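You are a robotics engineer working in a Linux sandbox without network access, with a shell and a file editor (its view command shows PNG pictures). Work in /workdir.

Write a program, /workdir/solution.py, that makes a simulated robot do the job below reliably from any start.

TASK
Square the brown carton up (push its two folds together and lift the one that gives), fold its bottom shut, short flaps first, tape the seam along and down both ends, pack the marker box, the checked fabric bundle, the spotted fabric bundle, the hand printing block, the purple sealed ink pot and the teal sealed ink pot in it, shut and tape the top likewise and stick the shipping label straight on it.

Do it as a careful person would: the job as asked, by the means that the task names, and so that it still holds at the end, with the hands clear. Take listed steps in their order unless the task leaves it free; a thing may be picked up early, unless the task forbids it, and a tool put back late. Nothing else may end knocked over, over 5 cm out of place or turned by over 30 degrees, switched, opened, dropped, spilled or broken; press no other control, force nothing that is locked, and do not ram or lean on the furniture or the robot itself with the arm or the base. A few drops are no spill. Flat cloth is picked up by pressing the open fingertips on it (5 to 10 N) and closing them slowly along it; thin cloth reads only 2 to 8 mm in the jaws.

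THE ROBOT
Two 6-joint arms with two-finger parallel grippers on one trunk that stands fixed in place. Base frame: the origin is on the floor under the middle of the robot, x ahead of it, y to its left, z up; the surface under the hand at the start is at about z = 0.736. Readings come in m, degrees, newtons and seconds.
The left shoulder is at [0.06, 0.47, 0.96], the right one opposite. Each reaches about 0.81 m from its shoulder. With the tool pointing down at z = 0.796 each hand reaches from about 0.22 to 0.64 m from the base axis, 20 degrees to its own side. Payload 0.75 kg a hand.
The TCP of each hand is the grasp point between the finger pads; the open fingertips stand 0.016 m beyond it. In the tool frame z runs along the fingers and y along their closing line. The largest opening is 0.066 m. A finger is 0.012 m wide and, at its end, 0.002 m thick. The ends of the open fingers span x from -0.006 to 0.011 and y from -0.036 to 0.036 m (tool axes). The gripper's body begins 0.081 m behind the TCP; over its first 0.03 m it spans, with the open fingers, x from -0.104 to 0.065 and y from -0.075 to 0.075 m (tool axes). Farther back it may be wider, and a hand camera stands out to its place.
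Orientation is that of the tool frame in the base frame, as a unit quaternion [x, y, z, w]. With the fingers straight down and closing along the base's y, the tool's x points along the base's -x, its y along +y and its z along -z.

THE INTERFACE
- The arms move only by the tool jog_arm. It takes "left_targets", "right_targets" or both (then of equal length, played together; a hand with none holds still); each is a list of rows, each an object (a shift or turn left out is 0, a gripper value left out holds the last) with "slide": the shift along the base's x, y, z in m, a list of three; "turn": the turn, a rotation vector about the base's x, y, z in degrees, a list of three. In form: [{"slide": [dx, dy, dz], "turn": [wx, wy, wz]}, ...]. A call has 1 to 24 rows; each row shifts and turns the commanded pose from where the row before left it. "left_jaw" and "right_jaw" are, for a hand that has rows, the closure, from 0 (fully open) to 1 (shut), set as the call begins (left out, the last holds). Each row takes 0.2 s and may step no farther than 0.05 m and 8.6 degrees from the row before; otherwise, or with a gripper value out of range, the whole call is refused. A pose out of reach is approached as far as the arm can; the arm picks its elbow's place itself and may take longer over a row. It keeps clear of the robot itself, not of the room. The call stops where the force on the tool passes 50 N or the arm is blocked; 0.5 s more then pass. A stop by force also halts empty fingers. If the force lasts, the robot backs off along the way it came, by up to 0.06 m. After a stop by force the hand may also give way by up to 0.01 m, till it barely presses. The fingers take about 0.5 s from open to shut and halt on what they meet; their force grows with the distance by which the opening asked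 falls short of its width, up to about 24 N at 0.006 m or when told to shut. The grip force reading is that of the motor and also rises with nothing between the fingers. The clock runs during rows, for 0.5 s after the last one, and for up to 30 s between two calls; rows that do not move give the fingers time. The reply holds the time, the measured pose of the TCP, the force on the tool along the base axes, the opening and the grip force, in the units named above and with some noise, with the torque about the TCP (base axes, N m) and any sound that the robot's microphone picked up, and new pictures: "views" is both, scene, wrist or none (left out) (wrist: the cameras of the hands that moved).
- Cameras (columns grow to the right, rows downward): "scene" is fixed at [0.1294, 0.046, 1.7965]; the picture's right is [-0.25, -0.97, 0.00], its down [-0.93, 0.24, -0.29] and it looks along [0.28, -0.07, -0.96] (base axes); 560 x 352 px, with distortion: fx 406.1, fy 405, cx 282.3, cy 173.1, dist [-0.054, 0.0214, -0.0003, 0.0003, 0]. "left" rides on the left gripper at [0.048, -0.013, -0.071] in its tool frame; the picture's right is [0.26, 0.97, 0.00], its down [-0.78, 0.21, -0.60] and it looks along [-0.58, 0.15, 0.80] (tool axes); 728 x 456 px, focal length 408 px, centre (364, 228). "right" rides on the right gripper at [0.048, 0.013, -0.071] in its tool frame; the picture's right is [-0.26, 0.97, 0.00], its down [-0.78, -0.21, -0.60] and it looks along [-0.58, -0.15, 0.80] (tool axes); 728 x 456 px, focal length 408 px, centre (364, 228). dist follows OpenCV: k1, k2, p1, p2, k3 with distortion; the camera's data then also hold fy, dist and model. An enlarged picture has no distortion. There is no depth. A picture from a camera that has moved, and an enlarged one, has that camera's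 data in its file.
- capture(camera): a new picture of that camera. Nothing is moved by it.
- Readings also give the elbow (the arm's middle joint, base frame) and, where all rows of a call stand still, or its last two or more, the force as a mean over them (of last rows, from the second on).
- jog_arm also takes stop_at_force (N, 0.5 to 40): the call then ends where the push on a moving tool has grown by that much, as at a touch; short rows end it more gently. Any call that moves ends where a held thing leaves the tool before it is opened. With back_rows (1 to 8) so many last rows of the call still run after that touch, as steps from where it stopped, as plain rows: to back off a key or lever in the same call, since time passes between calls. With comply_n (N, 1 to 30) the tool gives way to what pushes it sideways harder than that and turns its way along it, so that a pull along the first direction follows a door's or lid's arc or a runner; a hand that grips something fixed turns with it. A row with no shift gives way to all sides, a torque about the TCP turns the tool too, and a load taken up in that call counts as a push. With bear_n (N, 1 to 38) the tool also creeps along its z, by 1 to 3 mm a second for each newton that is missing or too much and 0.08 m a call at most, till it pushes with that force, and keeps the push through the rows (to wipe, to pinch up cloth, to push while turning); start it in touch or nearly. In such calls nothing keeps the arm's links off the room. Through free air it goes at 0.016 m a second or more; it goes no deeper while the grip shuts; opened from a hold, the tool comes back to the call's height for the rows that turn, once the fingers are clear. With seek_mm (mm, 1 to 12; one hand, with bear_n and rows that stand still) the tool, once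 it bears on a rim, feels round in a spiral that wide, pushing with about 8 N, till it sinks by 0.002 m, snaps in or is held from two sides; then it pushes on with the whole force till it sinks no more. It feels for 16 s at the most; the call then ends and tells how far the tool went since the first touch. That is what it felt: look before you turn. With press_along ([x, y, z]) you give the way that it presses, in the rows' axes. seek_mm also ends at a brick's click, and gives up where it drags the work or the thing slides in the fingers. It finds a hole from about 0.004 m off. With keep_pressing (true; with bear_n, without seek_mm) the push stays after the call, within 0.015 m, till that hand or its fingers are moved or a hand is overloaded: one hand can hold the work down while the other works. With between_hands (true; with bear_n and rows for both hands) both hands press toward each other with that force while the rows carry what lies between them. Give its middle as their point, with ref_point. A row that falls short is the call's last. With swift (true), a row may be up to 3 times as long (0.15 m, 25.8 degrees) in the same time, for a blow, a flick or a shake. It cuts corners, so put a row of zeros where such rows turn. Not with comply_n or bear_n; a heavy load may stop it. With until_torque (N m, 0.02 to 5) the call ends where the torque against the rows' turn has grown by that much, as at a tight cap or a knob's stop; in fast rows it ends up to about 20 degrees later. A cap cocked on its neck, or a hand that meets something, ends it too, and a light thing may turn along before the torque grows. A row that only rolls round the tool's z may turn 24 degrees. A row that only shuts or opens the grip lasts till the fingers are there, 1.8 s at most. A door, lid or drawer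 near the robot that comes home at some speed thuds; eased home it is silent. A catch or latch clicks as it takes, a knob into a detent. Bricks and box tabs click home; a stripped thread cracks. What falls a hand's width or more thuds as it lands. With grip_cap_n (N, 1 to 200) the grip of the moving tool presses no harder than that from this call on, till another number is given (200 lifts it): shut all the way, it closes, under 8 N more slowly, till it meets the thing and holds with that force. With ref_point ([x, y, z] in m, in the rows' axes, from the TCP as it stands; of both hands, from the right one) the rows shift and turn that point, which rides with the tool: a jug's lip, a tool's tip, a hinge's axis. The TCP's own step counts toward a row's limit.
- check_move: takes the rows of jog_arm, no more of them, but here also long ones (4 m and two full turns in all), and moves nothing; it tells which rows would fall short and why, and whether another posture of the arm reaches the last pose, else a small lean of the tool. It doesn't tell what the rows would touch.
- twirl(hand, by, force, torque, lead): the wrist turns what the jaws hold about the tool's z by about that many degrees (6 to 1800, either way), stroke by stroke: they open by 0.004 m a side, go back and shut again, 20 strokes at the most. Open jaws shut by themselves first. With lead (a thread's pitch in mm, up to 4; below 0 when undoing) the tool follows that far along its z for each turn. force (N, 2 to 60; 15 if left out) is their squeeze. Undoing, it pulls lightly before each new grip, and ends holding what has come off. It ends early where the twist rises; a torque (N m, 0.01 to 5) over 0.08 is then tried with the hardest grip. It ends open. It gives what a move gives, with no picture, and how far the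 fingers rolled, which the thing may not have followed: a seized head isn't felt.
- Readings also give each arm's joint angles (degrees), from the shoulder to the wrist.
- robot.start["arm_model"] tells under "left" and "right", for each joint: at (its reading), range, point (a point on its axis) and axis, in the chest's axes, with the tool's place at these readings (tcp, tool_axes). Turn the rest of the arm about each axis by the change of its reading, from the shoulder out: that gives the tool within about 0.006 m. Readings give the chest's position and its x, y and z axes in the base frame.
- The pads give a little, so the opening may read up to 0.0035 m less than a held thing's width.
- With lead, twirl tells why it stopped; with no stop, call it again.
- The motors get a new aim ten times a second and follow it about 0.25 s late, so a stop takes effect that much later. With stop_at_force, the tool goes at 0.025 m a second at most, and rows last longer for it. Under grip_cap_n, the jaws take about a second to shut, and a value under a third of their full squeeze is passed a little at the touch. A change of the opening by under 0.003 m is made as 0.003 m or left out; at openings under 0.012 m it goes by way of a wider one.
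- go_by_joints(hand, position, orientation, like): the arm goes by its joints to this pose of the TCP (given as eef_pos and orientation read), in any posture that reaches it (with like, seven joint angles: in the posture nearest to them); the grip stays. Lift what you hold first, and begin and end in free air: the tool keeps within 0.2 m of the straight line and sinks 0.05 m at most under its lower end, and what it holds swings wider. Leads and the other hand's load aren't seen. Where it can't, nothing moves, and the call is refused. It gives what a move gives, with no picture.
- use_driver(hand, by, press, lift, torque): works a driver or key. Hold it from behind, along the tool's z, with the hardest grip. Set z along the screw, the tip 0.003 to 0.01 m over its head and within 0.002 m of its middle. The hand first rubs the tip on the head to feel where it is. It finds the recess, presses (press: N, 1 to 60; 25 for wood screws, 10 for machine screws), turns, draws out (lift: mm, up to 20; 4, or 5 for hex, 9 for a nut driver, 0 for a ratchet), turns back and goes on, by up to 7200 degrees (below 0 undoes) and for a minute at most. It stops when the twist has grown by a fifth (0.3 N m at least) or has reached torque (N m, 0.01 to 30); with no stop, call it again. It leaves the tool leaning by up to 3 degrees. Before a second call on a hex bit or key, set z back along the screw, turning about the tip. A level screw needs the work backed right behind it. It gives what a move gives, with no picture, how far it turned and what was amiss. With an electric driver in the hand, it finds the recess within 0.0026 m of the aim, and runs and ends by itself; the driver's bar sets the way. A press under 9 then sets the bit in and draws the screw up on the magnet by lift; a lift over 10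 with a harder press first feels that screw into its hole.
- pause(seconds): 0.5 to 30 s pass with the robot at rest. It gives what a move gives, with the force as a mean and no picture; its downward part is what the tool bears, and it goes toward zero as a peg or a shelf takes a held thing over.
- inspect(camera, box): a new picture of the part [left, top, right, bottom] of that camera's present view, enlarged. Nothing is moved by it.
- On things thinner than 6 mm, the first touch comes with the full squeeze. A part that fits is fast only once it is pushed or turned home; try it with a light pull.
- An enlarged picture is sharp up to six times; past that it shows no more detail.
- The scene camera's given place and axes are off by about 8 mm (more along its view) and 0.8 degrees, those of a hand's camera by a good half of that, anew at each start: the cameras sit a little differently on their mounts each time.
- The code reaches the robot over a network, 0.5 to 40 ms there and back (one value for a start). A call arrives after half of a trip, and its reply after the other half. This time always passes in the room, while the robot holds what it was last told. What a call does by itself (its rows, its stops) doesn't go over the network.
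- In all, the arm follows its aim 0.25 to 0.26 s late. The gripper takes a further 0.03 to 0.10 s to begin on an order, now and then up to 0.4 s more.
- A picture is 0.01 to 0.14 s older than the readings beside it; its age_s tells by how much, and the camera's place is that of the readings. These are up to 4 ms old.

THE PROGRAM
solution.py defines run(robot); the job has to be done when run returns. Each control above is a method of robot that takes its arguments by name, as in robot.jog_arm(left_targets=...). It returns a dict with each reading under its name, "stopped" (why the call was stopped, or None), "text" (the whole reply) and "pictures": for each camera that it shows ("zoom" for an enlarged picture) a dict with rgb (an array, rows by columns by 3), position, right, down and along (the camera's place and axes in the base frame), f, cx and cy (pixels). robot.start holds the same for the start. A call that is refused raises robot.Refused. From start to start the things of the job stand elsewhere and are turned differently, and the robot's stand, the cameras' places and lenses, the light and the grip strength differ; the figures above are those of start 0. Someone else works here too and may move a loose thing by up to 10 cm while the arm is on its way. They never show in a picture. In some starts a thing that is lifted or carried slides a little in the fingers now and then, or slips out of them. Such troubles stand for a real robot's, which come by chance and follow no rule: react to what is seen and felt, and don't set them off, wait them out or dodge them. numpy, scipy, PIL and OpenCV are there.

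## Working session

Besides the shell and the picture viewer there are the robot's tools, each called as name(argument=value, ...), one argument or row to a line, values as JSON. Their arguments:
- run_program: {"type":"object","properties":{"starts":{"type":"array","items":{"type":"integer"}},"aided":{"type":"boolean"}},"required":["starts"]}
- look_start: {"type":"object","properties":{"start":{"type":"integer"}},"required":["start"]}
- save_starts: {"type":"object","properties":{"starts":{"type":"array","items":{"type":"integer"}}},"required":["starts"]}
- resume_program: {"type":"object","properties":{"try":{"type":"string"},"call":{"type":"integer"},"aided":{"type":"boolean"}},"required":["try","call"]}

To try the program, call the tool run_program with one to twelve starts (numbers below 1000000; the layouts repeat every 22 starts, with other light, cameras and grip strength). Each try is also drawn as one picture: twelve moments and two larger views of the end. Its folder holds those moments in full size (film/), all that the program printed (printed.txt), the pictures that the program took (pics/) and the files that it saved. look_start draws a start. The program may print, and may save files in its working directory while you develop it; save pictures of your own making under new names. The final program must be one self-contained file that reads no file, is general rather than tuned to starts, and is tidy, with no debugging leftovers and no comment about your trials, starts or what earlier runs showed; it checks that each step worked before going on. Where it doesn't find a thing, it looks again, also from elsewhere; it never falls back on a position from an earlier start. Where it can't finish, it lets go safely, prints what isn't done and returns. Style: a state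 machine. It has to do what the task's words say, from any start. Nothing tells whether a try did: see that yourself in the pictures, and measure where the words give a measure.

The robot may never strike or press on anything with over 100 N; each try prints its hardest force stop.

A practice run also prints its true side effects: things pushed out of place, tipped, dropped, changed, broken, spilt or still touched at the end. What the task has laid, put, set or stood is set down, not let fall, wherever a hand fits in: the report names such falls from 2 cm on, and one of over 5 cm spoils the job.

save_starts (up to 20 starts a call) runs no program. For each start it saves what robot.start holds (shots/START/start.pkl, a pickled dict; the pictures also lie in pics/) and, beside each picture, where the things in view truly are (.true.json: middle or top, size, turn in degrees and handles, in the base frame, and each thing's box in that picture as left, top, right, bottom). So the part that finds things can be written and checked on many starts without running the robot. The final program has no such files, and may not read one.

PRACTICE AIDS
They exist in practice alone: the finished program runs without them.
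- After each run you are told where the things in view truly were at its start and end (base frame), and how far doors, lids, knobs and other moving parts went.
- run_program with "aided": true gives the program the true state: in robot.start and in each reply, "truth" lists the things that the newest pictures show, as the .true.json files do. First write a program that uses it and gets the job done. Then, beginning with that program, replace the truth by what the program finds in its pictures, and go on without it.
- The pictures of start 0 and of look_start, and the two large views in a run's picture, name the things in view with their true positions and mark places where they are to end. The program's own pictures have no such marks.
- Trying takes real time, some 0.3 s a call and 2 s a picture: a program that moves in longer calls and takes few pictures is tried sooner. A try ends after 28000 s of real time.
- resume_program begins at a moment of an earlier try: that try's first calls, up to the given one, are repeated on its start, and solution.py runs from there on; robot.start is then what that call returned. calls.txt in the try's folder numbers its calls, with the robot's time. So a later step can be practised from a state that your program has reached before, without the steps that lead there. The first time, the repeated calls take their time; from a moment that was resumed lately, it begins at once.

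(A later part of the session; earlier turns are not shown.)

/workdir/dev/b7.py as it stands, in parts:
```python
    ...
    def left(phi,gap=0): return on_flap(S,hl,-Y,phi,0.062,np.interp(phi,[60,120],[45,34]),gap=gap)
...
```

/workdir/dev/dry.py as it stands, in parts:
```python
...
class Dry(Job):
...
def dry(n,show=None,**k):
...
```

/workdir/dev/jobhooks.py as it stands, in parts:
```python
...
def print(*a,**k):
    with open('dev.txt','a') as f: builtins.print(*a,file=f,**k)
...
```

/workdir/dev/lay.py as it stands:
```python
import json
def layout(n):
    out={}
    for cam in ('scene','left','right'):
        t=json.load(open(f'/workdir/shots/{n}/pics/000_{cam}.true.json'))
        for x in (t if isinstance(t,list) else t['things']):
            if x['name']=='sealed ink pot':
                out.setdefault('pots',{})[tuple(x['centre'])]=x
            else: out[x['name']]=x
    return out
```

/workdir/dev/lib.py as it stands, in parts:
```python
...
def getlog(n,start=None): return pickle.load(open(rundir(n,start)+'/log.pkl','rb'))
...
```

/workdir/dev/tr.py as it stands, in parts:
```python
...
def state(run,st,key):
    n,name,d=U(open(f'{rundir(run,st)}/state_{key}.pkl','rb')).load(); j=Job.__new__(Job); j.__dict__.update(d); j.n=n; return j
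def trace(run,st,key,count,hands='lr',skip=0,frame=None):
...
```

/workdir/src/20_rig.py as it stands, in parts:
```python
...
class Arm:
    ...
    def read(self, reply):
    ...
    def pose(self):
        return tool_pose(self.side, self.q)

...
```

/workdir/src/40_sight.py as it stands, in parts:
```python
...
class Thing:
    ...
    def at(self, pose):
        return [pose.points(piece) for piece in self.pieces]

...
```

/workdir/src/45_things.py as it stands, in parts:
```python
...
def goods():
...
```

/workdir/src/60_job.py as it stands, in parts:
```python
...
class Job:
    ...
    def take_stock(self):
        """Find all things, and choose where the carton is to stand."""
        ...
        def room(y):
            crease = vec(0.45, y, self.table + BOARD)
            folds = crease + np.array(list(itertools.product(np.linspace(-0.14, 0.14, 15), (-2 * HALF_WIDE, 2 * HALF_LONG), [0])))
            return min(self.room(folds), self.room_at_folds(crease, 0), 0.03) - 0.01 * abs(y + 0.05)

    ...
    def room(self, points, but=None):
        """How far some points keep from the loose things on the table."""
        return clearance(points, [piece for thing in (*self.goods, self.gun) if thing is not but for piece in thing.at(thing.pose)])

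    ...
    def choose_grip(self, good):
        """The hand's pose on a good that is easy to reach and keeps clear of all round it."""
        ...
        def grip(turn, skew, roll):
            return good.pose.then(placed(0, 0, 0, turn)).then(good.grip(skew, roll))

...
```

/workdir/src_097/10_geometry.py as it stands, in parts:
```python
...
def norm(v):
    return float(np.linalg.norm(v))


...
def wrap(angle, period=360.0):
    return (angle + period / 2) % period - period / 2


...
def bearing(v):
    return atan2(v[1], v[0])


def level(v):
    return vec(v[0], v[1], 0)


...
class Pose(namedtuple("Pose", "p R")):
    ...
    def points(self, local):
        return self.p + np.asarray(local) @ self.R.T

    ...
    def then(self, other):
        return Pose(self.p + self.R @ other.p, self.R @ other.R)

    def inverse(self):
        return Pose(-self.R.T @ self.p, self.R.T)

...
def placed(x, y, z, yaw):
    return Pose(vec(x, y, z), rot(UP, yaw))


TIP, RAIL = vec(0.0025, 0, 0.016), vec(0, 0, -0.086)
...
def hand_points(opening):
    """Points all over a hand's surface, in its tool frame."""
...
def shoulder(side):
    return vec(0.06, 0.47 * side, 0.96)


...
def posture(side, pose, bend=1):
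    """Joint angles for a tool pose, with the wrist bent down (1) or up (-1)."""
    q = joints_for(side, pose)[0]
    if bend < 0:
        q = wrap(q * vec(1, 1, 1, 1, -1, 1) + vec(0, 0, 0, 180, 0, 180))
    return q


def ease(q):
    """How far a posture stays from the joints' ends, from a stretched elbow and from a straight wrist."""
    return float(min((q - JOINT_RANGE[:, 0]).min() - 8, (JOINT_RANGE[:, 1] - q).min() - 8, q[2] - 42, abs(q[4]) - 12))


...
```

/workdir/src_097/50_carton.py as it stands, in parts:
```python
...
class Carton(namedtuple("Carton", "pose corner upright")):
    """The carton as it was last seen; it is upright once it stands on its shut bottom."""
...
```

```bash
cd /workdir && cat src/40_sight.py src/45_things.py; cat dev/mk.sh; cat dev/jobhooks.py; cat dev/ed.py; cat dev/brief.py
```

```text
# ------------------------------------------------------------------- sight
# A thing is a list of convex pieces and a set of colours. It is found by moving its outline about until that
# covers as much of its colours, and as little of the table, as it can.

TABLE = 0.736


def brick(low, high):
    return np.array(list(itertools.product(*zip(low, high))), float)


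def drum(x, y, radius, low, high):
    return np.array([vec(x, y, z) + radius * heading(a) for a in range(0, 360, 15) for z in (low, high)])


def outline(view, pieces):
    mask = np.zeros(view.rgb.shape[:2], np.uint8)
    for piece in pieces:
        corners = np.int32(np.clip(view.project(piece), -4000, 4000) * 16)
        cv2.fillConvexPoly(mask, cv2.convexHull(corners), 1, shift=4)
    return mask


def fit(views, colours, shape, guess, steps, stiffness=0.0, doubt=0.0):
    """The numbers, near a guess, for which `shape` gives the pieces that fit the views best; `stiffness` is the
    cost of a step from the guess, and `doubt` that of each pixel covered."""
    evidence = [view.evidence(colours) - doubt for view in views]
    guess, steps = vec(*guess), vec(*steps)

    def misfit(change):
        pieces = shape(*(guess + change * steps))
        covered = sum(float(np.vdot(e, outline(view, pieces))) for view, e in zip(views, evidence))
        return stiffness * change @ change - covered

    change = np.zeros(len(guess))
    for size in (1, -0.6, 0.25):
        simplex = np.vstack([change, change + size * np.eye(len(guess))])
        change = optimize.minimize(misfit, change, method="Nelder-Mead",
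                                   options={"initial_simplex": simplex, "xatol": 0.02, "fatol": 5}).x
    return guess + change * steps


def share(view, colours, region):
    """How much of a region of a view shows these colours."""
    return float(view.painted(*colours)[region > 0].sum() / max(np.count_nonzero(region), 1))


def blobs(view, colours, height, size, count=8):
    """The places at a height where patches of these colours and of about this size show, the clearest first."""
    cell = size / 12
    grid = np.stack(np.meshgrid(np.arange(0.1, 0.95, cell), np.arange(-0.85, 0.85, cell), [height]), -1)[:, :, 0]
    columns, rows = np.float32(view.project(grid)).transpose(2, 0, 1)
    plan = cv2.remap(np.float32(view.painted(*colours)), columns, rows, cv2.INTER_LINEAR)
    patch = cv2.GaussianBlur(plan, (0, 0), 3.5) - cv2.GaussianBlur(plan, (0, 0), 8)
    peaks = (patch == cv2.dilate(patch, np.ones((9, 9)))) & (patch > 0.08)
    return grid[peaks][np.argsort(-patch[peaks])[:count]]


def table_tint(views):
    """How the table's top looks to a camera: it is the least red of the large things there."""
    grid = np.array([(x, y, TABLE) for x in np.arange(0.36, 0.8, 0.01) for y in np.arange(-0.65, 0.5, 0.01)])
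    samples = []
    for view in views:
        pixels = view.project(grid)
        columns, rows = np.int32(pixels[view.shows(pixels)]).T
        samples.append(view.shades[rows, columns])
    samples = np.vstack(samples)
    samples = samples[samples[:, 2] > np.percentile(samples[:, 2], 75) - 0.6]
    tint = np.median(samples[samples[:, 0] < np.percentile(samples[:, 0], 35)], axis=0)
    for _ in range(5):
        tint = np.median(samples[np.linalg.norm(samples[:, :2] - tint[:2], axis=1) < 0.06], axis=0)
    return tint


def table_edge(view, height):
    """The near edge of the table, as a pose on it whose x points across the table."""
    grid = np.stack(np.meshgrid(np.arange(0.1, 0.55, 0.003), np.arange(-0.55, 0.55, 0.01), [0]), -1)[:, :, 0]
    top, options = np.float32(view.painted("table") * np.exp(2 * view.shades[..., 2])), []
    for yaw in np.arange(-20, 20, 0.5):
        columns, rows = np.float32(view.project(placed(0, 0, height, yaw).points(grid))).transpose(2, 0, 1)
        profile = cv2.remap(top, columns, rows, cv2.INTER_LINEAR).mean(0)
        rise = np.convolve(profile, [1, 1, 1, 1, 0, -1, -1, -1, -1], "valid")
        options.append((rise.max(), grid[0, rise.argmax() + 4, 0], yaw))
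    _, distance, yaw = max(options)
    return Pose(distance * heading(yaw) + height * UP, rot(UP, yaw))


class Thing:
    """A loose thing. Its pieces are given about its foot, with x along it; `pose` is where it was last seen."""

    def __init__(self, name, colours, pieces, patch, period, patch_at=(0, 0)):
        self.name, self.colours, self.pieces = name, colours, pieces
        self.patch, self.patch_at, self.period = patch, vec(*patch_at, 0), period
        self.low, self.high = np.vstack(pieces).min(0), np.vstack(pieces).max(0)
        self.middle, self.pose = (self.low + self.high) / 2, None

    def at(self, pose):
        return [pose.points(piece) for piece in self.pieces]

    def likeness(self, view, pose):
        """Near 1 where the outline is full of the thing's colours, and neither they nor paper lie round it."""
        inside = outline(view, self.at(pose))
        wide = [np.vstack([piece + 0.018 * heading(a) for a in range(0, 360, 60)]) for piece in self.at(pose)]
        own = share(view, self.colours, inside)
        return min(2 * own, 0.8 + 0.2 * own) - 1.5 * share(view, (*self.colours, "white"), outline(view, wide) > inside)

    def refine(self, views, pose):
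        x, y, yaw = fit(views, self.colours, lambda x, y, yaw: self.at(placed(x, y, pose.p[2], yaw)),
                        (*pose.p[:2], pose.yaw), (0.008, 0.008, 10))
        return placed(x, y, pose.p[2], wrap(yaw, self.period))

    def search(self, view, height, near=None):
        """The pose, with its origin at a height, where the view shows the thing, or None."""
        options = []
        for spot in blobs(view, self.colours, height + self.high[2], self.patch):
            if near is None or norm(level(spot - near)) < 0.3:
                turns = [placed(*spot[:2], height, yaw) for yaw in range(0, self.period, 15)]
                turns = [pose.moved(-pose.R @ self.patch_at) for pose in turns]
                pose = max(turns, key=lambda pose: share(view, self.colours, outline(view, self.at(pose))))
                options.append(self.refine([view], pose))
        best = max(options, key=lambda pose: self.likeness(view, pose), default=None)
        return best if best and self.likeness(view, best) > 0.4 else None


class Good(Thing):
    """A thing to pack. `hold` tells where the fingers take it (along it, how high, how wide it is there) and how the
    hand leans; `slot` is its pose in the carton, and `turns` are the headings from which it looks the same."""

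    def __init__(self, name, colour, pieces, patch, period, hold, slot):
        super().__init__(name, (colour,), pieces, patch, period)
        self.along, self.height, self.width, self.lean = hold
        self.slot, self.gape = placed(*slot), min(self.width + 0.02, WIDE)

    def grip(self, skew=0.0, roll=0.0):
        """The hand's pose in the good's frame. Shutting jaws turn the good until neither skew nor roll is left."""
        tip = vec(self.along, 0, self.height + 0.02 * abs(sin(roll)))
        return tip_at(tip, rot(X, roll) @ pitched(heading(skew), self.lean))

    def stowed(self):
        """The hand's pose in the carton. It only just fits between the long flaps, so it rolls to reach aside."""
        upright = self.slot.then(self.grip())
        rolled = [upright.swung(upright.at(*TIP), Y, roll) for roll in np.arange(-25, 25, 0.5)]
        hand = min(rolled, key=lambda pose: abs(pose.at(*RAIL)[0]))
        foot = np.vstack(self.pieces) * vec(1, 1, 0)
        return hand.moved((self.slot.p[2] - hand.then(self.grip().inverse()).points(foot)[:, 2].min()) * UP)


def goods():
    box = [brick((-0.055, -0.0225, 0), (0.055, 0.0225, 0.02))]
    bundle = [brick((-0.049, -0.02, 0.005), (0.049, 0.02, 0.028))]
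    block = [brick((-0.024, -0.024, 0.003), (0.024, 0.024, 0.02)), drum(0, 0, 0.011, 0.02, 0.043)]
    pot = [drum(0, 0, 0.022, 0.03, 0.041)]
    return [
        Good("marker box", "blue", box, 0.07, 180, (-0.022, 0.005, 0.045, 25), (0.033, -0.056, 0.007, -90)),
        Good("checked fabric bundle", "pink", bundle, 0.08, 180, (0.024, 0.007, 0.042, 2), (0.036, 0.061, 0.006, -90)),
        Good("spotted fabric bundle", "green", bundle, 0.08, 180, (0.025, 0.007, 0.042, 2), (-0.036, 0.063, 0.006, -90)),
        Good("hand printing block", "card", block, 0.05, 90, (0.004, 0.024, 0.024, 34), (-0.034, -0.074, 0.007, -96)),
        Good("purple ink pot", "purple", pot, 0.045, 15, (0.004, 0.023, 0.044, 26), (-0.036, -0.018, 0.006, -96)),
        Good("teal ink pot", "teal", pot, 0.045, 15, (0.003, 0.023, 0.044, 22), (0.032, -0.044, 0.027, -90))]


def tape_gun():
    return Thing("tape gun", ("red", "tape"), [drum(-0.1045, 0.059, 0.054, -0.024, 0.024),
                                               brick((-0.294, 0.023, -0.012), (-0.165, 0.045, 0.012))], 0.11, 360, (-0.1045, 0.059))


def shipping_label():
    return Thing("shipping label", ("white",), [brick((-0.057, -0.038, 0), (0.057, 0.038, 0))], 0.09, 180)


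# The gun's frame has its origin in the roller, x from the handle toward the roller and z along the roller's axle.
ROLLER, GUN_HEIGHT, HANDLE, LABEL_HEIGHT = 0.012, 0.029, 0.022, 0.075
GUN_GRIP = tip_at(vec(-0.169, 0.034, -0.024), pitched(X, 43))
GUN_TAPE = [drum(-0.1045, 0.059, 0.054, -0.024, 0.024),
            np.vstack([drum(0, 0, ROLLER, -0.024, 0.024), drum(-0.06, 0.07, 0.001, -0.024, 0.024)])]


def gun_held(droop=1.5, along=0.0, across=0.0):
    """The gun's pose in the tool frame, once it has turned and slid between the fingers."""
    return GUN_GRIP.inverse().then(placed(along, 0, across, 0).swung(vec(-0.224, 0, 0.012), Y, droop))


def label_grip(slant):
    """The hand's pose in the label's frame; it comes from the right, at this angle to the label's length."""
    return tip_at(vec(-0.051, -0.02, 0), frame(heading(slant) * sin(78) - UP * cos(78), -UP))


def hanging_label():
    """The three thirds of the label as they hang from the fingers, in the frame that it was taken in."""
    edges = np.cumsum([vec(-0.057, 0, 0)] + [0.038 * vec(cos(droop), 0, -sin(droop)) for droop in (4, 18, 24)], axis=0)
    held = placed(0, 0, 0, 0).swung(vec(-0.051, -0.02, 0), X, -22)
    return [held.points([edge + y * Y for edge in pair for y in (-0.038, 0.038)]) for pair in zip(edges, edges[1:])]


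def gun_taping(y, z, lean):
    """The gun's pose in the frame of the carton's lid, with its roller on the seam's plane."""
    forward, aside = -UP * cos(lean) - Y * sin(lean), -Y * cos(lean) + UP * sin(lean)
    return Pose(vec(0, y, z), np.column_stack([forward, aside, np.cross(forward, aside)]))
#!/bin/bash
# mk.sh 'python config lines' [extra files]
cd /workdir/dev; c="$1"; shift; (cat ../src/*.py jobhooks.py "$@"; echo; echo "$c") > ../solution.py; python3 -m py_compile ../solution.py


import pickle, glob, traceback
np.set_printoptions(precision=4,suppress=True,linewidth=200)
LOG=[]; RESUME=None; STOP=None; SNAPS=(); BASE=[0]
import builtins
def print(*a,**k):
    with open('dev.txt','a') as f: builtins.print(*a,file=f,**k)
def N(): return BASE[0]+len(LOG)
_call=Rig.call
def _logged(self,control,**kw):
    try: r=_call(self,control,**kw)
    except Trouble:
        LOG.append(dict(n=N()+1,name=control,kw=kw,r={},pics={})); raise
    LOG.append(dict(n=N()+1,name=control,kw=kw,goal={a.name:a.goal_q for a in self.arms},q={a.name:a.q for a in self.arms},push={a.name:a.push for a in self.arms},
        r={k:v for k,v in r.items() if k!='pictures'},pics={k:{a:b for a,b in v.items() if a!='rgb'} for k,v in (r.get('pictures') or {}).items()}))
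    if r.get('stopped'): print(N(),'STOPPED',r['stopped'][:100])
    for line in r.get('text','').split('\n'):
        if ('heard' in line and 'rip' not in line and 'snap' not in line) or 'short' in line: print(N(),'NOTE',line[:170])
    return r
Rig.call=_logged
VIEWS={}
_view=Rig.view_of
def _viewed(self,picture,arm=None):
    v=_view(self,picture,arm)
    if picture is not self.scene_picture and v.tint is not None:
        VIEWS[N()]=dict(pic={k:x for k,x in picture.items() if k!='rgb'},png=cv2.imencode('.png',v.rgb)[1],pose=tuple(v.pose),tint=v.tint,cam=arm.name if arm else 'zoom')
    return v
Rig.view_of=_viewed
LASTFIT=[None]; _fit=fit
def fit(*a,**k): LASTFIT[0]=_fit(*a,**k); return LASTFIT[0]
def truths():
    for e in LOG[::-1]:
        if e['r'].get('truth'): return e['r']['truth']
    return []
def truth(name):
    for e in LOG[::-1]:
        for t in e['r'].get('truth') or []:
            if t['name']==name: return t
def wall():
    w=[x['now'] if 'back' not in x['name'] else 180-x['now'] for x in truths() if x['name'].endswith('wall')]; return w[0] if w else None
def flapstate(): return ' '.join(f"{x['name'].split()[2][0]}{x['name'].split()[3][0]}{x['now']:.0f}" for x in truths() if 'flap' in x['name'] and abs(x['now'])>2.5 and abs(x['now']-90)>0.7)
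def cstat(job,tag=''):
    t=truth('brown carton'); c=job.carton
    if not t: return
    mine=min((c.pose.at(*(s*(HALF_WIDE*heading(c.corner-90)+X*BOARD/2)+UP*(c.rim-WALL/2))) for s in (1,-1)),key=lambda p:norm(p-t['centre']))
    print(f"   {N()} {tag} seen {c.pose.p[:2].round(3)} {bearing(c.pose.R[:,1])-90:.0f} th {c.corner:.0f}/{wall() and round(wall())} err {np.round((mine-t['centre'])*1000)} {wrap(bearing(c.pose.R[:,1])-t['yaw'],180):.1f} t{t['tilt']} {flapstate()}")
def show(job,tag,*arms):
    for a in arms or job.rig.arms:
        print(f'   {N()} {tag} {a.name[0]}',a.q.round(),'e',np.round((a.pose.p-a.goal.p)*1000,1),'F',np.round(job.rig.reply[a.name+'_ft_force']),'op',round(a.opening*1000,1))
def snap(job,name,centre=None,radius=0.24):
    v=job.rig.overlook(np.asarray(job.carton.middle if centre is None else centre,float),radius); cv2.imwrite(f's{N():03d}_{name}.png',v.rgb[:,:,::-1]); return v
def wsnap(job,name,arm):
    v=job.rig.look(arm); cv2.imwrite(f's{N():03d}_{name}.png',v.rgb[:,:,::-1]); return v
def lab(job,tag,arm=None):
    if arm: wsnap(job,'lw_'+tag,arm)
    B=job.label_place if job.right.goal.p[1]>-0.25 or tag=='done' else job.label.pose
    snap(job,'l_'+tag,B.p,0.12); t=truth('shipping label')
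    print('  ',N(),tag,np.round(B.local(t['centre'])*1000),round(wrap(t['yaw']+90-B.yaw,180)),t['tilt'],np.round((np.array(t['foot_top_z'])-B.p[2])*1000),'op',job.right.opening,'e',np.round((job.right.pose.p-job.right.goal.p)@B.R*1000))
def drawn(v,pieces,col=(0,255,255)):
    im=v.rgb.copy(); cv2.drawContours(im,cv2.findContours(outline(v,pieces),1,2)[0],-1,col,1); return im
class _P(pickle.Pickler):
    def persistent_id(s,o):
        if o is ROBOT: return 'ROBOT'
        if isinstance(o,type) and globals().get(o.__name__) is o and o is not Counter: return o.__name__
class _U(pickle.Unpickler):
    def persistent_load(s,n): return globals()[n]
class DevJob(Job):
    def step(self,state):
        name=state.__name__; self.count=getattr(self,'count',Counter()); key=f'{name}{self.count[name] or ""}'
        with open(f'state_{key}.pkl','wb') as f: _P(f).dump((N(),name,self.__dict__))
        self.count[name]+=1
        print(f'== {N()} {key} t={self.rig.reply["clock"]:.0f} k={self.crease_strength:.2f}')
        if key==STOP: return None
        after=super().step(state)
        if SNAPS=='all' or name in SNAPS or after is None:
            if self.carton: snap(self,key); print('      ',flapstate())
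        return after
    def see_carton(self,*a,**k):
        try: return super().see_carton(*a,**k)
        finally: cstat(self)
    def see_lying_carton(self,*a,**k):
        try: return super().see_lying_carton(*a,**k)
        finally: cstat(self)
    def see_flat_carton(self,*a,**k):
        try: return super().see_flat_carton(*a,**k)
        finally: cstat(self)
    def check_carton(self,view,pieces):
        region=outline(view,pieces); print(f'      card {share(view,CARD,region):.2f} table {share(view,("table",),region):.3f}',end=''); super().check_carton(view,pieces)
    def see_gun_in_hand(self):
        super().see_gun_in_hand(); t=truth('red tape gun')
        if t: print('   gun err',np.round((self.right.pose.then(self.gun_in_hand).local(t['centre'])-(-0.1415,0.0505,-0.002))*1000),t['tilt'])
    def confirm(self,thing,v,*a):
        p=thing.refine([v],thing.pose)
        ts=[t for t in truths() if t['name'][-7:]==thing.name[-7:]]; t=min(ts,key=lambda t:norm(t['centre']-p.p),default=None); off=vec(-0.1415,0.0505,0)*(thing is self.gun)
        if t: print('   ',thing.name[:6],'scene',((thing.pose.local(t['centre'])-off)*1000).round()[:2],round(wrap(thing.pose.yaw-t['yaw'],90)),'hand',((p.local(t['centre'])-off)*1000).round()[:2],round(wrap(p.yaw-t['yaw'],90)),f'sh {share(v,thing.colours,outline(v,thing.at(p))):.2f}')
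        super().confirm(thing,v,*a)
    def confirm_carton(self,*a):
        try: super().confirm_carton(*a)
        finally: print('    cc',(LASTFIT[0]*(1000,1000,1)).round(1))
    def see_label_in_hand(self):
        try: return super().see_label_in_hand()
        finally: print('    lh',(LASTFIT[0]*(1000,1000,1)).round(1))
    def check_label(self):
        try: return super().check_label()
        finally: lab(self,'done')
    def stow_good(self):
        after=super().stow_good(); self.rig.overlook(self.carton.middle,0.2)
        print('    in:',*[f"{t['name'][:4]} {(self.carton.pose.local(t['centre'])*1000).round()} {t.get('tilt')}" for t in truths() if 'carton' not in t['name'] and np.abs(self.carton.pose.local(t['centre'])).max()<0.12],flapstate())
        return after
    def lay_tape(self,*a):
        n=N(); s=self.rig.sounds['snap']; r=super().lay_tape(*a); print(f'   rips {r} snaps {self.rig.sounds["snap"]-s} calls {N()-n}',(self.carton.lid.local(self.right.pose.at(*self.gun_in_hand.p))*1000).round()); return r
    def feel_table(self,poses):
        t=self.table; super().feel_table(poses); print(f"   table seen {t:.4f} felt {self.left.table:.4f} {self.right.table:.4f} edge {self.edge.p[0]:.3f} {self.edge.yaw:.0f}")
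def run(robot):
    global ROBOT
    ROBOT=robot
    try:
        if RESUME:
            job=DevJob.__new__(DevJob)
            BASE[0],name,d=_U(open(f'/workdir/runs/{RESUME[0]}/state_{RESUME[1]}.pkl','rb')).load(); d.pop('remedy',0); job.__dict__.update(d)
            if 'patch' in globals(): patch(job)
            state=getattr(job,RESUME[2] if len(RESUME)>2 else name)
            while state: state=job.step(state)
        else: job=DevJob(robot); job.run()
        with open('state_end.pkl','wb') as f: _P(f).dump((N(),'end',job.__dict__))
        print('end',N())
    except Exception: print(traceback.format_exc()[-900:])
    finally: pickle.dump(LOG,open('log.pkl','wb')); pickle.dump(VIEWS,open('views.pkl','wb'))
def sub(p,a,b,count=1):
    p='/workdir/'+p if '/' in p else [f for f in __import__('glob').glob('/workdir/src/*.py') if p in f][0]
    s=open(p).read(); assert a in s,('missing',a[:70]); assert count!=1 or s.count(a)==1,('many',a[:70]); open(p,'w').write(s.replace(a,b))
def span(p,a,b,new):
    p='/workdir/'+p if '/' in p else [f for f in __import__('glob').glob('/workdir/src/*.py') if p in f][0]
    s=open(p).read(); i=s.index(a); j=s.index(b,i) if b else len(s); open(p,'w').write(s[:i]+new+s[j:])
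import sys,glob,re
# brief.py run from to [starts]
run,a,b=sys.argv[1:4]; sts=sys.argv[4:]
for d in sorted(glob.glob(f'/workdir/runs/{int(run):03d}_start*'),key=lambda d:int(d.split('start')[1])):
    if sts and d.split('start')[1] not in sts: continue
    on=a=='-'; o=''
    for l in open(d+'/dev.txt'):
        l=re.sub(r' +',' ',l.strip()).replace('[ ','[').replace(' ]',']').replace('. ',' ').replace('.]',']').replace('-0 ','0 ').replace('-0]','0]')
        m=re.match(r'== (\d+) (\S+) t=\S+ k=(\S+)',l)
        if m:
            if m[2]==a: on=True
            if m[2]==b: break
            l=f'|{m[1]} {m[2]}'+(f' k{m[3]}' if 'fold' in m[2] or 'carry' in m[2] else '')
        l=re.sub(r'card \S+ table \S+ \d+ seen ','',l); l=re.sub(r' ?[lrfb]b(89|9\d)\b','',l) if 't0' in l else l
        if on and l: o+=' '+l[:170]
    print('##',d.split('_')[-1],o)
```

```bash
cd /workdir && cp -r src src_103 && python3 dev/brief.py 102 let_go end 6; ls runs/102_start6 | head -60; cat dev/cv.py; cat dev/tr.py; cat dev/dry.py
```

```text
## start6  |339 let_go |342 take_good [0.385 -0.004] 3 th 90/None err [-4 1 -1] 0.5 t90 marker scene [-1 -7] -2 hand [-7 -9] 0 sh 0.60 take_good: the marker box is not in the hand |351 leave_good |358 take_good1 [0.385 -0.004] 2 th 90/None err [-4 1 -1] 0.5 t90 marker scene [-1 -8] 0 hand [-8 -8] 3 sh 0.61 take_good: the marker box is not in the hand |370 leave_good1 |377 take_good2 [0.385 -0.004] 3 th 90/None err [-4 1 -1] 0.5 t90 marker scene [-1 -7] -1 hand [-8 -8] 2 sh 0.60 take_good: the marker box is not in the hand |389 leave_good2 |396 take_good3 [0.385 -0.004] 3 th 90/None err [-4 1 -1] 0.5 t90 marker scene [-1 -7] -1 hand [-7 -8] 2 sh 0.61 take_good: the marker box is not in the hand end 409
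calls.txt
dev.txt
film
film.png
log.pkl
pics
printed.txt
s218_tape_near_end.png
s260_tape_seam.png
s272_tape_far_end.png
s409_take_good3.png
solution.py
state_carry_over.pkl
state_check_tape.pkl
state_end.pkl
state_fold_back.pkl
state_fold_front.pkl
state_fold_left.pkl
state_fold_right.pkl
state_get_ready.pkl
state_lay_over.pkl
state_leave_good.pkl
state_leave_good1.pkl
state_leave_good2.pkl
state_let_go.pkl
state_line_up.pkl
state_push_square.pkl
state_put_gun_back.pkl
state_square_up.pkl
state_stand_up.pkl
state_stand_up1.pkl
state_take_good.pkl
state_take_good1.pkl
state_take_good2.pkl
state_take_good3.pkl
state_take_gun.pkl
state_take_stock.pkl
state_tape_far_end.pkl
state_tape_near_end.pkl
state_tape_seam.pkl
state_turn_straight.pkl
views.pkl
exec(open('/workdir/dev/tr.py').read().replace("__name__=='__main__'","False"))
def hand_parts(op,skip=0.0):
    P={}
    for s in (1,-1):
        pts=[]
        for d in (skip,0.06,0.065,0.09):
            w,t=np.interp(d,[0,0.065],[0.006,0.027]),np.interp(d,[0,0.06],[0.002,0.027])
            pts+=[(0.0025*(1-d/0.09)+x,s*(op/2+y),d) for x in (-w,w) for y in (0,t)]
        P['f+' if s>0 else 'f-']=pts
    P['rail']=brick((-0.018,-0.075,0.09),(0.018,0.075,0.114)); P['cam']=brick((0.03,-0.026,0.086),(0.064,0.026,0.108))
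    P['block']=[(x,y,d) for x,d in ((-0.106,0.112),(-0.115,0.133),(-0.075,0.152),(-0.03,0.125),(-0.03,0.15)) for y in (-0.024,0.024)]
    P['wrist']=brick((-0.038,-0.032,0.114),(0.03,0.032,0.24))
    return {k:np.array(v,float)*vec(1,1,-1)+TIP*UP for k,v in P.items()}
_c=np.array([heading(a) for a in range(0,360,3)]); _r=np.random.default_rng(0).normal(size=(500,3))
DIRS=np.vstack([_c,_c[:,[2,0,1]],_c[:,[1,2,0]],_r/np.linalg.norm(_r,axis=1)[:,None]])
def cgap(A,B,R=np.eye(3)):
    U=DIRS@R.T; return ((A@U.T).min(0)-(B@U.T).max(0)).max()
def carton_parts(c,folds):
    P={}
    for n,f,a in zip('LRBF',c.flaps,folds):
        ax=lambda a:np.column_stack([f.axis,f.outward(a),np.cross(f.axis,f.outward(a))])
        if a is not None: P[n]=(f.sheet(a,FLAP),ax(a))
        P[n+'w']=(f.sheet(0,-c.pose.local(f.hinge)[2]),ax(0))
    return P
def worst(pose,op,parts,skip=0.02,ignore=()):
    H={k:pose.points(v) for k,v in hand_parts(op,skip).items()}; best=(9,'')
    for n,(B,R) in parts.items():
        U=DIRS@R.T; m=(B@U.T).max(0)
        for k,A in H.items():
            if k+n in ignore or k[0]+n in ignore: continue
            g=((A@U.T).min(0)-m).max()
            if g<best[0]: best=(g,k+n)
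    return best
def w(*a,**k): g,n=worst(*a,**k); return f'{g*1000:.0f}{n}'
exec(open('/workdir/dev/lib.py').read())
class U(pickle.Unpickler):
    def persistent_load(s,n): return globals().get(n)
def state(run,st,key):
    n,name,d=U(open(f'{rundir(run,st)}/state_{key}.pkl','rb')).load(); j=Job.__new__(Job); j.__dict__.update(d); j.n=n; return j
def trace(run,st,key,count,hands='lr',skip=0,frame=None):
    j=state(run,st,key); S=frame or j.carton.pose; L=[e for e in getlog(run,st) if j.n+skip<e['n']<=j.n+skip+count]
    for e in L:
        if 'q' not in e or e['name'] in('inspect','capture'): continue
        s=f"{e['n']}"
        for n,side in (('left',1),('right',-1)):
            if n[0] not in hands: continue
            P,G=tool_pose(side,e['q'][n]),tool_pose(side,e['goal'][n]); i=lambda v:' '.join(str(int(round(x))) for x in v)
            s+=f" | {n[0]} tip {i(S.local(P.at(*TIP))*1000)} e {i((P.at(*TIP)-G.at(*TIP))@S.R*1000)} rot {i(turn_of(P.R@G.R.T)@S.R)} push {i(e['push'][n]@S.R)} F {i(-np.array(e['r'][n+'_ft_force'])@S.R)} op {e['r'][n+'_opening']*1000:.1f}"
        print(s,e['r'].get('heard') or '')
if __name__=='__main__' and len(sys.argv)>1:
    a=sys.argv; trace(int(a[1]),int(a[2]),a[3],int(a[4]),*(a[5:6] or ['lr']),*map(int,a[6:7]))
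exec(open('/workdir/dev/lib.py').read());exec(open('/workdir/dev/lay.py').read())
def lab(*a): pass
class DryRig(Rig):
    def __init__(s):
        s.left,s.right=s.arms=Arm('left',1),Arm('right',-1); s.trace=[]; s.reply={}; s.sounds=Counter(); s.time=0
        for a in s.arms: a.read_q=PARKED.copy(); a.reading=a.pose; a.rest(); a.opening=WIDE
    def play(s,tracks,jaws=None,**o):
        for a,op in (jaws or {}).items(): a.opening=op
        n=len(next(iter(tracks.values()))); s.time+=0.2*n+0.5
        for i in range(n):
            for a,t in tracks.items():
                jump=np.abs(t[i]-a.goal_q).max(); a.goal_q=a.read_q=np.array(t[i]); s.trace.append((a.side,a.goal_q,jump,s.left.goal_q,s.right.goal_q,a.opening))
    def go_by_joints(s,a,q): a.goal_q=a.read_q=np.array(q); s.time+=2
    def heard(s,x): return True
    def look(s,a): pass
    def overlook(s,*a): pass
class Dry(Job):
    def __init__(s,n,edge=0.27,gun=None):
        global Rig
        keep=Rig; Rig=lambda r:DryRig(); Job.__init__(s,None); Rig=keep
        l=s.l=layout(n); c=l['brown carton']; s.table=s.left.table=s.right.table=c['foot_top_z'][0]; yaw=c['yaw']+90
        m=np.array(c['centre'])-heading(yaw+90)*HALF_WIDE; s.carton=Carton(lying(*m[:2],s.table,yaw,2),2,False); G=pickle.load(open("/workdir/tmp/guns.pkl","rb"))[n]; s.edge=placed(*G["edge"]); s.gunp=gun or placed(*(G["gun"] or (0.68,-0.32,0.76,6)))
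    def find(s,thing,arm,height=0.0):
        if thing.pose: return
        if thing is s.gun: thing.pose=s.gunp or placed(0.604,-0.381,s.table+height,4); return
        t=s.l.get(thing.name) or sorted(s.l['pots'].values(),key=lambda x:x['centre'][0])[-('teal' in thing.name)]
        thing.pose=placed(*t['centre'][:2],s.table+height,wrap(t['yaw']+90*('marker' not in thing.name),thing.period))
    def confirm(s,*a): pass
    def confirm_carton(s,*a): pass
    def check_label(s): pass
    def check_tape(s): return s.take_label if s.carton.upright else s.turn_straight
    def see_label_in_hand(s): return label_grip(s.slant)
    def see_lying_carton(s,middle,corner=90): s.carton=Carton(lying(*middle[:2],s.table,0,corner),corner,s.carton.upright)
    def see_carton(s,*a,**k): pass
    def see_flat_carton(s): pass
    def squeeze(s,st,*a,**k):
        Job.squeeze(s,st,*a); c=(st[-1]+(2,))[2]; return math.sqrt(0.24**2+0.17**2+2*0.24*0.17*cos(c))
    def feel_table(s,p): pass
    def check_pinch(s,a): pass
    def check_gun(s): pass
    def check_good(s): pass
    def see_gun_in_hand(s): s.rig.swing({s.right: posture(-1, s.gun_hand(-0.17, 0.025, 0).moved(0.03 * s.carton.pose.R[:, 0]))})
    def lay_tape(s,a,b,*t): s.move_gun(a,b); return 9
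    def report(s,name):
        o=f'{name:14s} t={s.rig.time:.0f}'
        for side in (1,-1):
            T=[t for t in s.rig.trace if t[0]==side]
            if T:
                Q=np.array([t[1] for t in T]); W=np.array([linkage(side,q)[2][3] for q in Q]); m=min((Q-JOINT_RANGE[:,0]).min(),(JOINT_RANGE[:,1]-Q).min()); low=W[W[:,0]<0.2]
                o+=f" | {'LR'[side<0]} q2 {Q[:,2].min():.0f} q4 {Q[np.abs(Q[:,4]).argmin(),4]:.0f} rng {m:.0f} jump {max(t[2] for t in T):.0f}"+(f" wrist {low[low[:,2].argmin()].round(2)}" if len(low) and low[:,2].min()<0.98 else '')
        s.rig.trace=[]; return o
def dry(n,show=None,**k):
    j=Dry(n,**k); state=j.take_stock
    while state:
        name=state.__name__
        try: state=state()
        except Trouble as e: print(n,name,'TROUBLE',e); state=None
        r=j.report(name)
        if show is None or name in show: print(n,r)
    return j
```

```bash
cd /workdir && cat > tmp/e1.py <<'E'
exec(open('/workdir/dev/cv.py').read())
j=state(102,6,'leave_good'); g=j.goods[0]
print(g.pose.p,g.pose.yaw,j.pick.p, posture(1,j.pick).round())
P=g.pose.inverse().then(j.pick); print(P.at(*TIP)*1000,P.R.round(2))
trace(102,6,'take_good',12,'l',frame=g.pose)
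for e in getlog(102,6):
    if 342<e['n']<375:
        for t in e['r'].get('truth') or []:
            if t['name']=='marker box': print(e['n'],t['centre'],t['yaw'],t['size'] if 'size' in t else '')
print(j.left.error.round(3), j.rig.scene_error.round(3))
E
python3 tmp/e1.py
```

```text
[0.6454 0.2373 0.7332] 78.88159507760804 [0.6469 0.2637 0.7562] [ 12.  60.  55.  30.  52. -87.]
[22.     -0.      7.7835] [[ 0.85  0.34 -0.4 ]
 [ 0.25 -0.93 -0.27]
 [-0.46  0.13 -0.88]]
346 | l tip 17 -42 256 e -4 3 0 rot 0 0 0 push 0 0 0 F 0 -19 4 op 64.8 
347 | l tip 22 0 55 e 0 0 2 rot 0 0 0 push 0 0 0 F 0 3 -4 op 64.8 
348 | l tip 23 0 53 e 1 0 0 rot 0 0 0 push 0 0 0 F 0 -19 -3 op 64.8 
350 | l tip 22 1 8 e 0 1 1 rot 0 0 0 push 0 0 0 F 0 -16 -5 op 64.8 
351 | l tip 22 0 9 e 0 0 1 rot 0 0 0 push 0 0 0 F 0 -14 -4 op 51.8 
352 | l tip 23 -1 9 e 1 -1 1 rot 0 0 0 push 0 0 0 F 0 -20 -4 op 51.3 
353 | l tip 23 -2 8 e 1 -2 0 rot 0 0 0 push 0 0 0 F 0 4 -2 op 65.3 
354 | l tip 22 -1 7 e 0 -1 0 rot 0 0 0 push 0 0 0 F 0 15 4 op 65.3 
343 [0.652, 0.235, 0.747] -99.0 [0.11, 0.045, 0.02]
344 [0.652, 0.235, 0.747] -99.0 [0.11, 0.045, 0.02]
345 [0.652, 0.235, 0.747] -99.0 [0.11, 0.045, 0.02]
346 [0.652, 0.235, 0.747] -99.0 [0.11, 0.045, 0.02]
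347 [0.652, 0.235, 0.747] -99.0 [0.11, 0.045, 0.02]
348 [0.652, 0.235, 0.747] -99.0 [0.11, 0.045, 0.02]
349 [0.652, 0.235, 0.747] -99.0 [0.11, 0.045, 0.02]
350 [0.652, 0.235, 0.747] -99.0 [0.11, 0.045, 0.02]
351 [0.653, 0.235, 0.747] -98.0 [0.11, 0.045, 0.02]
352 [0.653, 0.236, 0.747] -98.0 [0.11, 0.045, 0.02]
353 [0.654, 0.236, 0.747] -98.0 [0.11, 0.045, 0.02]
354 [0.654, 0.236, 0.747] -98.0 [0.11, 0.045, 0.02]
355 [0.654, 0.236, 0.747] -98.0 [0.11, 0.045, 0.02]
356 [0.654, 0.236, 0.747] -98.0 [0.11, 0.045, 0.02]
357 [0.654, 0.236, 0.747] -98.0 [0.11, 0.045, 0.02]
358 [0.654, 0.236, 0.747] -98.0 [0.11, 0.045, 0.02]
359 [0.654, 0.236, 0.747] -98.0 [0.11, 0.045, 0.02]
360 [0.654, 0.236, 0.747] -98.0 [0.11, 0.045, 0.02]
361 [0.654, 0.236, 0.747] -98.0 [0.11, 0.045, 0.02]
362 [0.654, 0.236, 0.747] -98.0 [0.11, 0.045, 0.02]
363 [0.654, 0.236, 0.747] -98.0 [0.11, 0.045, 0.02]
364 [0.654, 0.236, 0.747] -98.0 [0.11, 0.045, 0.02]
365 [0.654, 0.236, 0.747] -98.0 [0.11, 0.045, 0.02]
366 [0.654, 0.236, 0.747] -98.0 [0.11, 0.045, 0.02]
367 [0.654, 0.236, 0.747] -98.0 [0.11, 0.045, 0.02]
368 [0.654, 0.236, 0.747] -98.0 [0.11, 0.045, 0.02]
369 [0.654, 0.236, 0.747] -98.0 [0.11, 0.045, 0.02]
370 [0.65, 0.234, 0.747] -95.0 [0.11, 0.045, 0.02]
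371 [0.65, 0.234, 0.747] -95.0 [0.11, 0.045, 0.02]
372 [0.65, 0.235, 0.747] -95.0 [0.11, 0.045, 0.02]
373 [0.65, 0.235, 0.747] -95.0 [0.11, 0.045, 0.02]
374 [0.65, 0.235, 0.747] -95.0 [0.11, 0.045, 0.02]
[ 0.054  0.229  0.749 -1.042  0.576  1.594 -0.002  0.    -0.002 -0.108  0.166 -0.062] [-0.004 -0.003  0.004  0.017 -0.172 -0.328]
```

```bash
cd /workdir && cat dev/lib.py dev/lay.py | head -50; cat > tmp/e2.py <<'E'
exec(open('/workdir/dev/dry.py').read())
for n in range(22):
    try: j=Dry(n)
    except Exception as e: print(n,'x',e); continue
    j.take_stock(); j.carton=Carton(j.folding_sites[1],90,True); o=f'{n:2d}'
    while j.goods:
        g=j.goods[0]; P=j.choose_grip(g); L=g.pose.inverse().then(P); q=posture(1,P)
        skew=wrap(bearing(L.R[:,1])-90,g.period); roll=math.degrees(math.asin(L.R[2,1]))
        best=max((ease(posture(1,g.pose.then(placed(0,0,0,t)).then(g.grip()))),t) for t in range(0,360,g.period))
        d=level(g.pose.p-shoulder(1))
        o+=f" | {g.name[:3]} r{norm(d)*100:.0f} a{wrap(g.pose.yaw-bearing(d),g.period):3.0f} e0 {best[0]:3.0f} s{skew:3.0f} r{roll:2.0f} c{1000*j.room(P.points(hand_points(g.gape)),g):3.0f}" if g.period>15 else f" | {ease(q):.0f} c{1000*j.room(P.points(hand_points(g.gape)),g):.0f}"
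        j.goods.pop(0)
    print(o)
E
python3 tmp/e2.py
```

```text
import glob as _g
exec(''.join(open(f).read() for f in sorted(_g.glob('/workdir/src/*.py'))))
import json,pickle,glob,os,sys,time
np.set_printoptions(precision=4,suppress=True,linewidth=200)
def rundir(n,start=None): return glob.glob(f'/workdir/runs/{int(n):03d}_start{"*" if start is None else start}')[0]
def getlog(n,start=None): return pickle.load(open(rundir(n,start)+'/log.pkl','rb'))
def out(im,name='m'): cv2.imwrite(f'/workdir/tmp/{name}.png',np.ascontiguousarray(im[:,:,::-1]))
def loadpic(f):
    f=f[:-4] if f.endswith('.png') else f
    p=json.load(open(f+'.json'))
    p={k:(np.array(v) if isinstance(v,list) else v) for k,v in p.items()}
    p['rgb']=cv2.imread(f+'.png')[:,:,::-1].copy()
    return p
def tile(ims,cols):
    h=max(i.shape[0] for i in ims);w=max(i.shape[1] for i in ims)
    ims=[np.pad(i,((0,h-i.shape[0]),(0,w-i.shape[1]),(0,0))) for i in ims]
    while len(ims)%cols: ims.append(np.zeros_like(ims[0]))
    return np.vstack([np.hstack(ims[i:i+cols]) for i in range(0,len(ims),cols)])
def getview(n,start,call):
    V=pickle.load(open(rundir(n,start)+'/views.pkl','rb')); d=V[call if call>=0 else sorted(V)[call]]
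    return View(dict(d['pic'],rgb=cv2.imdecode(d['png'],1)),Pose(*d['pose']),d['tint'])
COL=dict(table=(0,90,0),grey=(90,90,90),card=(200,140,60),tape=(255,200,0),red=(255,0,0),blue=(0,0,255),teal=(0,200,200),purple=(160,0,255),pink=(255,120,200),green=(0,255,0),lilac=(200,180,255),white=(255,255,255))
def classes(v):
    im=np.zeros_like(v.rgb)
    for k,c in COL.items(): im[v.colours[k]]=c
    return im
def drawn(v,pieces,col=(0,255,255),im=None):
    im=v.rgb.copy() if im is None else im
    cv2.drawContours(im,cv2.findContours(outline(v,pieces),1,2)[0],-1,col,1); return im
import json
def layout(n):
    out={}
    for cam in ('scene','left','right'):
        t=json.load(open(f'/workdir/shots/{n}/pics/000_{cam}.true.json'))
        for x in (t if isinstance(t,list) else t['things']):
            if x['name']=='sealed ink pot':
                out.setdefault('pots',{})[tuple(x['centre'])]=x
            else: out[x['name']]=x
    return out
 0 | mar r58 a-74 e0   2 s  0 r 0 c 14 | che r32 a 29 e0  19 s  0 r 0 c 35 | spo r46 a 22 e0  21 s  0 r 0 c 34 | han r51 a 36 e0  22 s -0 r 0 c 31 | 4 c27 | 6 c453
 1 | mar r58 a-72 e0   5 s  0 r 0 c 13 | che r32 a 32 e0  18 s  0 r 0 c 35 | spo r45 a 24 e0  22 s  0 r 0 c 33 | han r50 a 38 e0  23 s -0 r 0 c 31 | 10 c25 | 4 c449
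 2 | mar r59 a-74 e0  -0 s  0 r 4 c 11 | che r33 a 30 e0  20 s  0 r 0 c 34 | spo r47 a 22 e0  19 s  0 r 0 c 34 | han r51 a 36 e0  21 s -0 r 0 c 31 | 4 c26 | 7 c466
 3 | mar r62 a-87 e0 -30 s 20 r 8 c 62 | che r27 a 32 e0  14 s  0 r 0 c 33 | spo r45 a -6 e0  22 s  0 r 0 c 59 | han r47 a 14 e0  23 s -0 r 0 c 17 | 8 c30 | 6 c476
 4 | mar r55 a-53 e0  15 s  0 r 0 c 29 | che r29 a 38 e0  15 s  0 r 0 c  6 | spo r45 a 36 e0  24 s  0 r 0 c 78 | han r44 a-38 e0  24 s -0 r 0 c  6 | 12 c24 | 8 c503
 5 | mar r61 a-75 e0  -8 s  5 r 8 c  6 | che r35 a 27 e0  22 s  0 r 0 c 35 | spo r49 a 20 e0  16 s  0 r 0 c 34 | han r53 a 34 e0  18 s -0 r 0 c 31 | 6 c27 | 4 c459
 6 | mar r64 a-77 e0 -30 s 20 r 8 c  6 | che r37 a 23 e0  26 s  0 r 0 c 35 | spo r51 a 18 e0  11 s  0 r 0 c 34 | han r56 a 31 e0  15 s -0 r 0 c 31 | 10 c27 | 8 c454
 7 | mar r62 a-75 e0 -11 s  5 r 8 c  7 | che r35 a 27 e0  23 s  0 r 0 c 35 | spo r49 a 21 e0  16 s  0 r 0 c 34 | han r54 a 34 e0  18 s -0 r 0 c 31 | 7 c27 | 10 c449
 8 | mar r54 a-75 e0  12 s  0 r 0 c 13 | che r28 a 28 e0  15 s  0 r 0 c 35 | spo r41 a 20 e0  28 s  0 r 0 c 34 | han r46 a 35 e0  27 s -0 r 0 c 30 | 11 c26 | 3 c449
 9 | mar r65 a-80 e0 -30 s 20 r 8 c 21 | che r35 a 30 e0  21 s  0 r 0 c 39 | spo r48 a 15 e0  17 s  0 r 0 c  9 | han r53 a 18 e0  13 s -0 r 0 c 72 | 9 c12 | 7 c435
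10 | mar r63 a-78 e0 -30 s 20 r 8 c 14 | che r36 a 27 e0  24 s  0 r 0 c 25 | spo r49 a -9 e0  16 s  0 r 0 c 16 | han r53 a 43 e0  22 s -0 r 0 c 20 | 3 c34 | 7 c462
11 | mar r64 a-60 e0  -6 s  0 r 8 c 28 | che r35 a  2 e0  21 s  0 r 0 c 65 | spo r51 a  9 e0  11 s  0 r 0 c 49 | han r52 a 30 e0  18 s -0 r 0 c 16 | 7 c19 | 8 c472
12 | mar r62 a 77 e0 -18 s-10 r-8 c 14 | che r32 a  3 e0  18 s  0 r 0 c 53 | spo r47 a -3 e0  19 s  0 r 0 c 39 | han r54 a 17 e0  11 s -0 r 0 c 64 | 5 c56 | 6 c448
13 | mar r63 a 63 e0  -5 s  0 r-8 c 13 | che r34 a 49 e0  22 s  0 r 0 c 25 | spo r47 a  7 e0  19 s  0 r 0 c 59 | han r56 a 22 e0  12 s -0 r 0 c 46 | 3 c24 | 5 c471
14 | mar r57 a-71 e0   6 s  0 r 0 c 31 | che r27 a 14 e0  12 s  0 r 0 c 42 | spo r41 a -1 e0  27 s  0 r 0 c 26 | han r49 a 40 e0  24 s -0 r 0 c 43 | 8 c26 | 9 c443
15 | mar r66 a-77 e0 -30 s 20 r 8 c  6 | che r40 a 25 e0  28 s  0 r 0 c 35 | spo r53 a 19 e0   7 s  0 r 0 c 34 | han r58 a 32 e0  17 s -0 r 0 c 30 | 11 c27 | 16 c456
16 | mar r61 a-76 e0  -7 s  0 r 8 c  8 | che r35 a 26 e0  22 s  0 r 0 c 35 | spo r49 a 19 e0  16 s  0 r 0 c 34 | han r53 a 33 e0  18 s -0 r 0 c 31 | 7 c27 | 4 c454
17 | mar r65 a-63 e0 -30 s 15 r 8 c  6 | che r38 a 55 e0  26 s  0 r 0 c 33 | spo r53 a 45 e0  15 s  0 r 0 c 51 | han r61 a  8 e0   7 s  0 r 0 c 20 | 22 c21 | 14 c475
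18 | mar r63 a-75 e0 -30 s 20 r 8 c  6 | che r37 a 27 e0  25 s  0 r 0 c 35 | spo r51 a 21 e0  12 s  0 r 0 c 33 | han r55 a 33 e0  17 s -0 r 0 c 30 | 8 c27 | 7 c464
19 | mar r59 a-76 e0   1 s  5 r 0 c 11 | che r33 a 26 e0  21 s  0 r 0 c 34 | spo r46 a 19 e0  21 s  0 r 0 c 33 | han r51 a 33 e0  22 s -0 r 0 c 31 | 6 c27 | 3 c453
20 x [Errno 2] No such file or directory: '/workdir/shots/20/pics/000_scene.true.json'
21 x [Errno 2] No such file or directory: '/workdir/shots/21/pics/000_scene.true.json'
```

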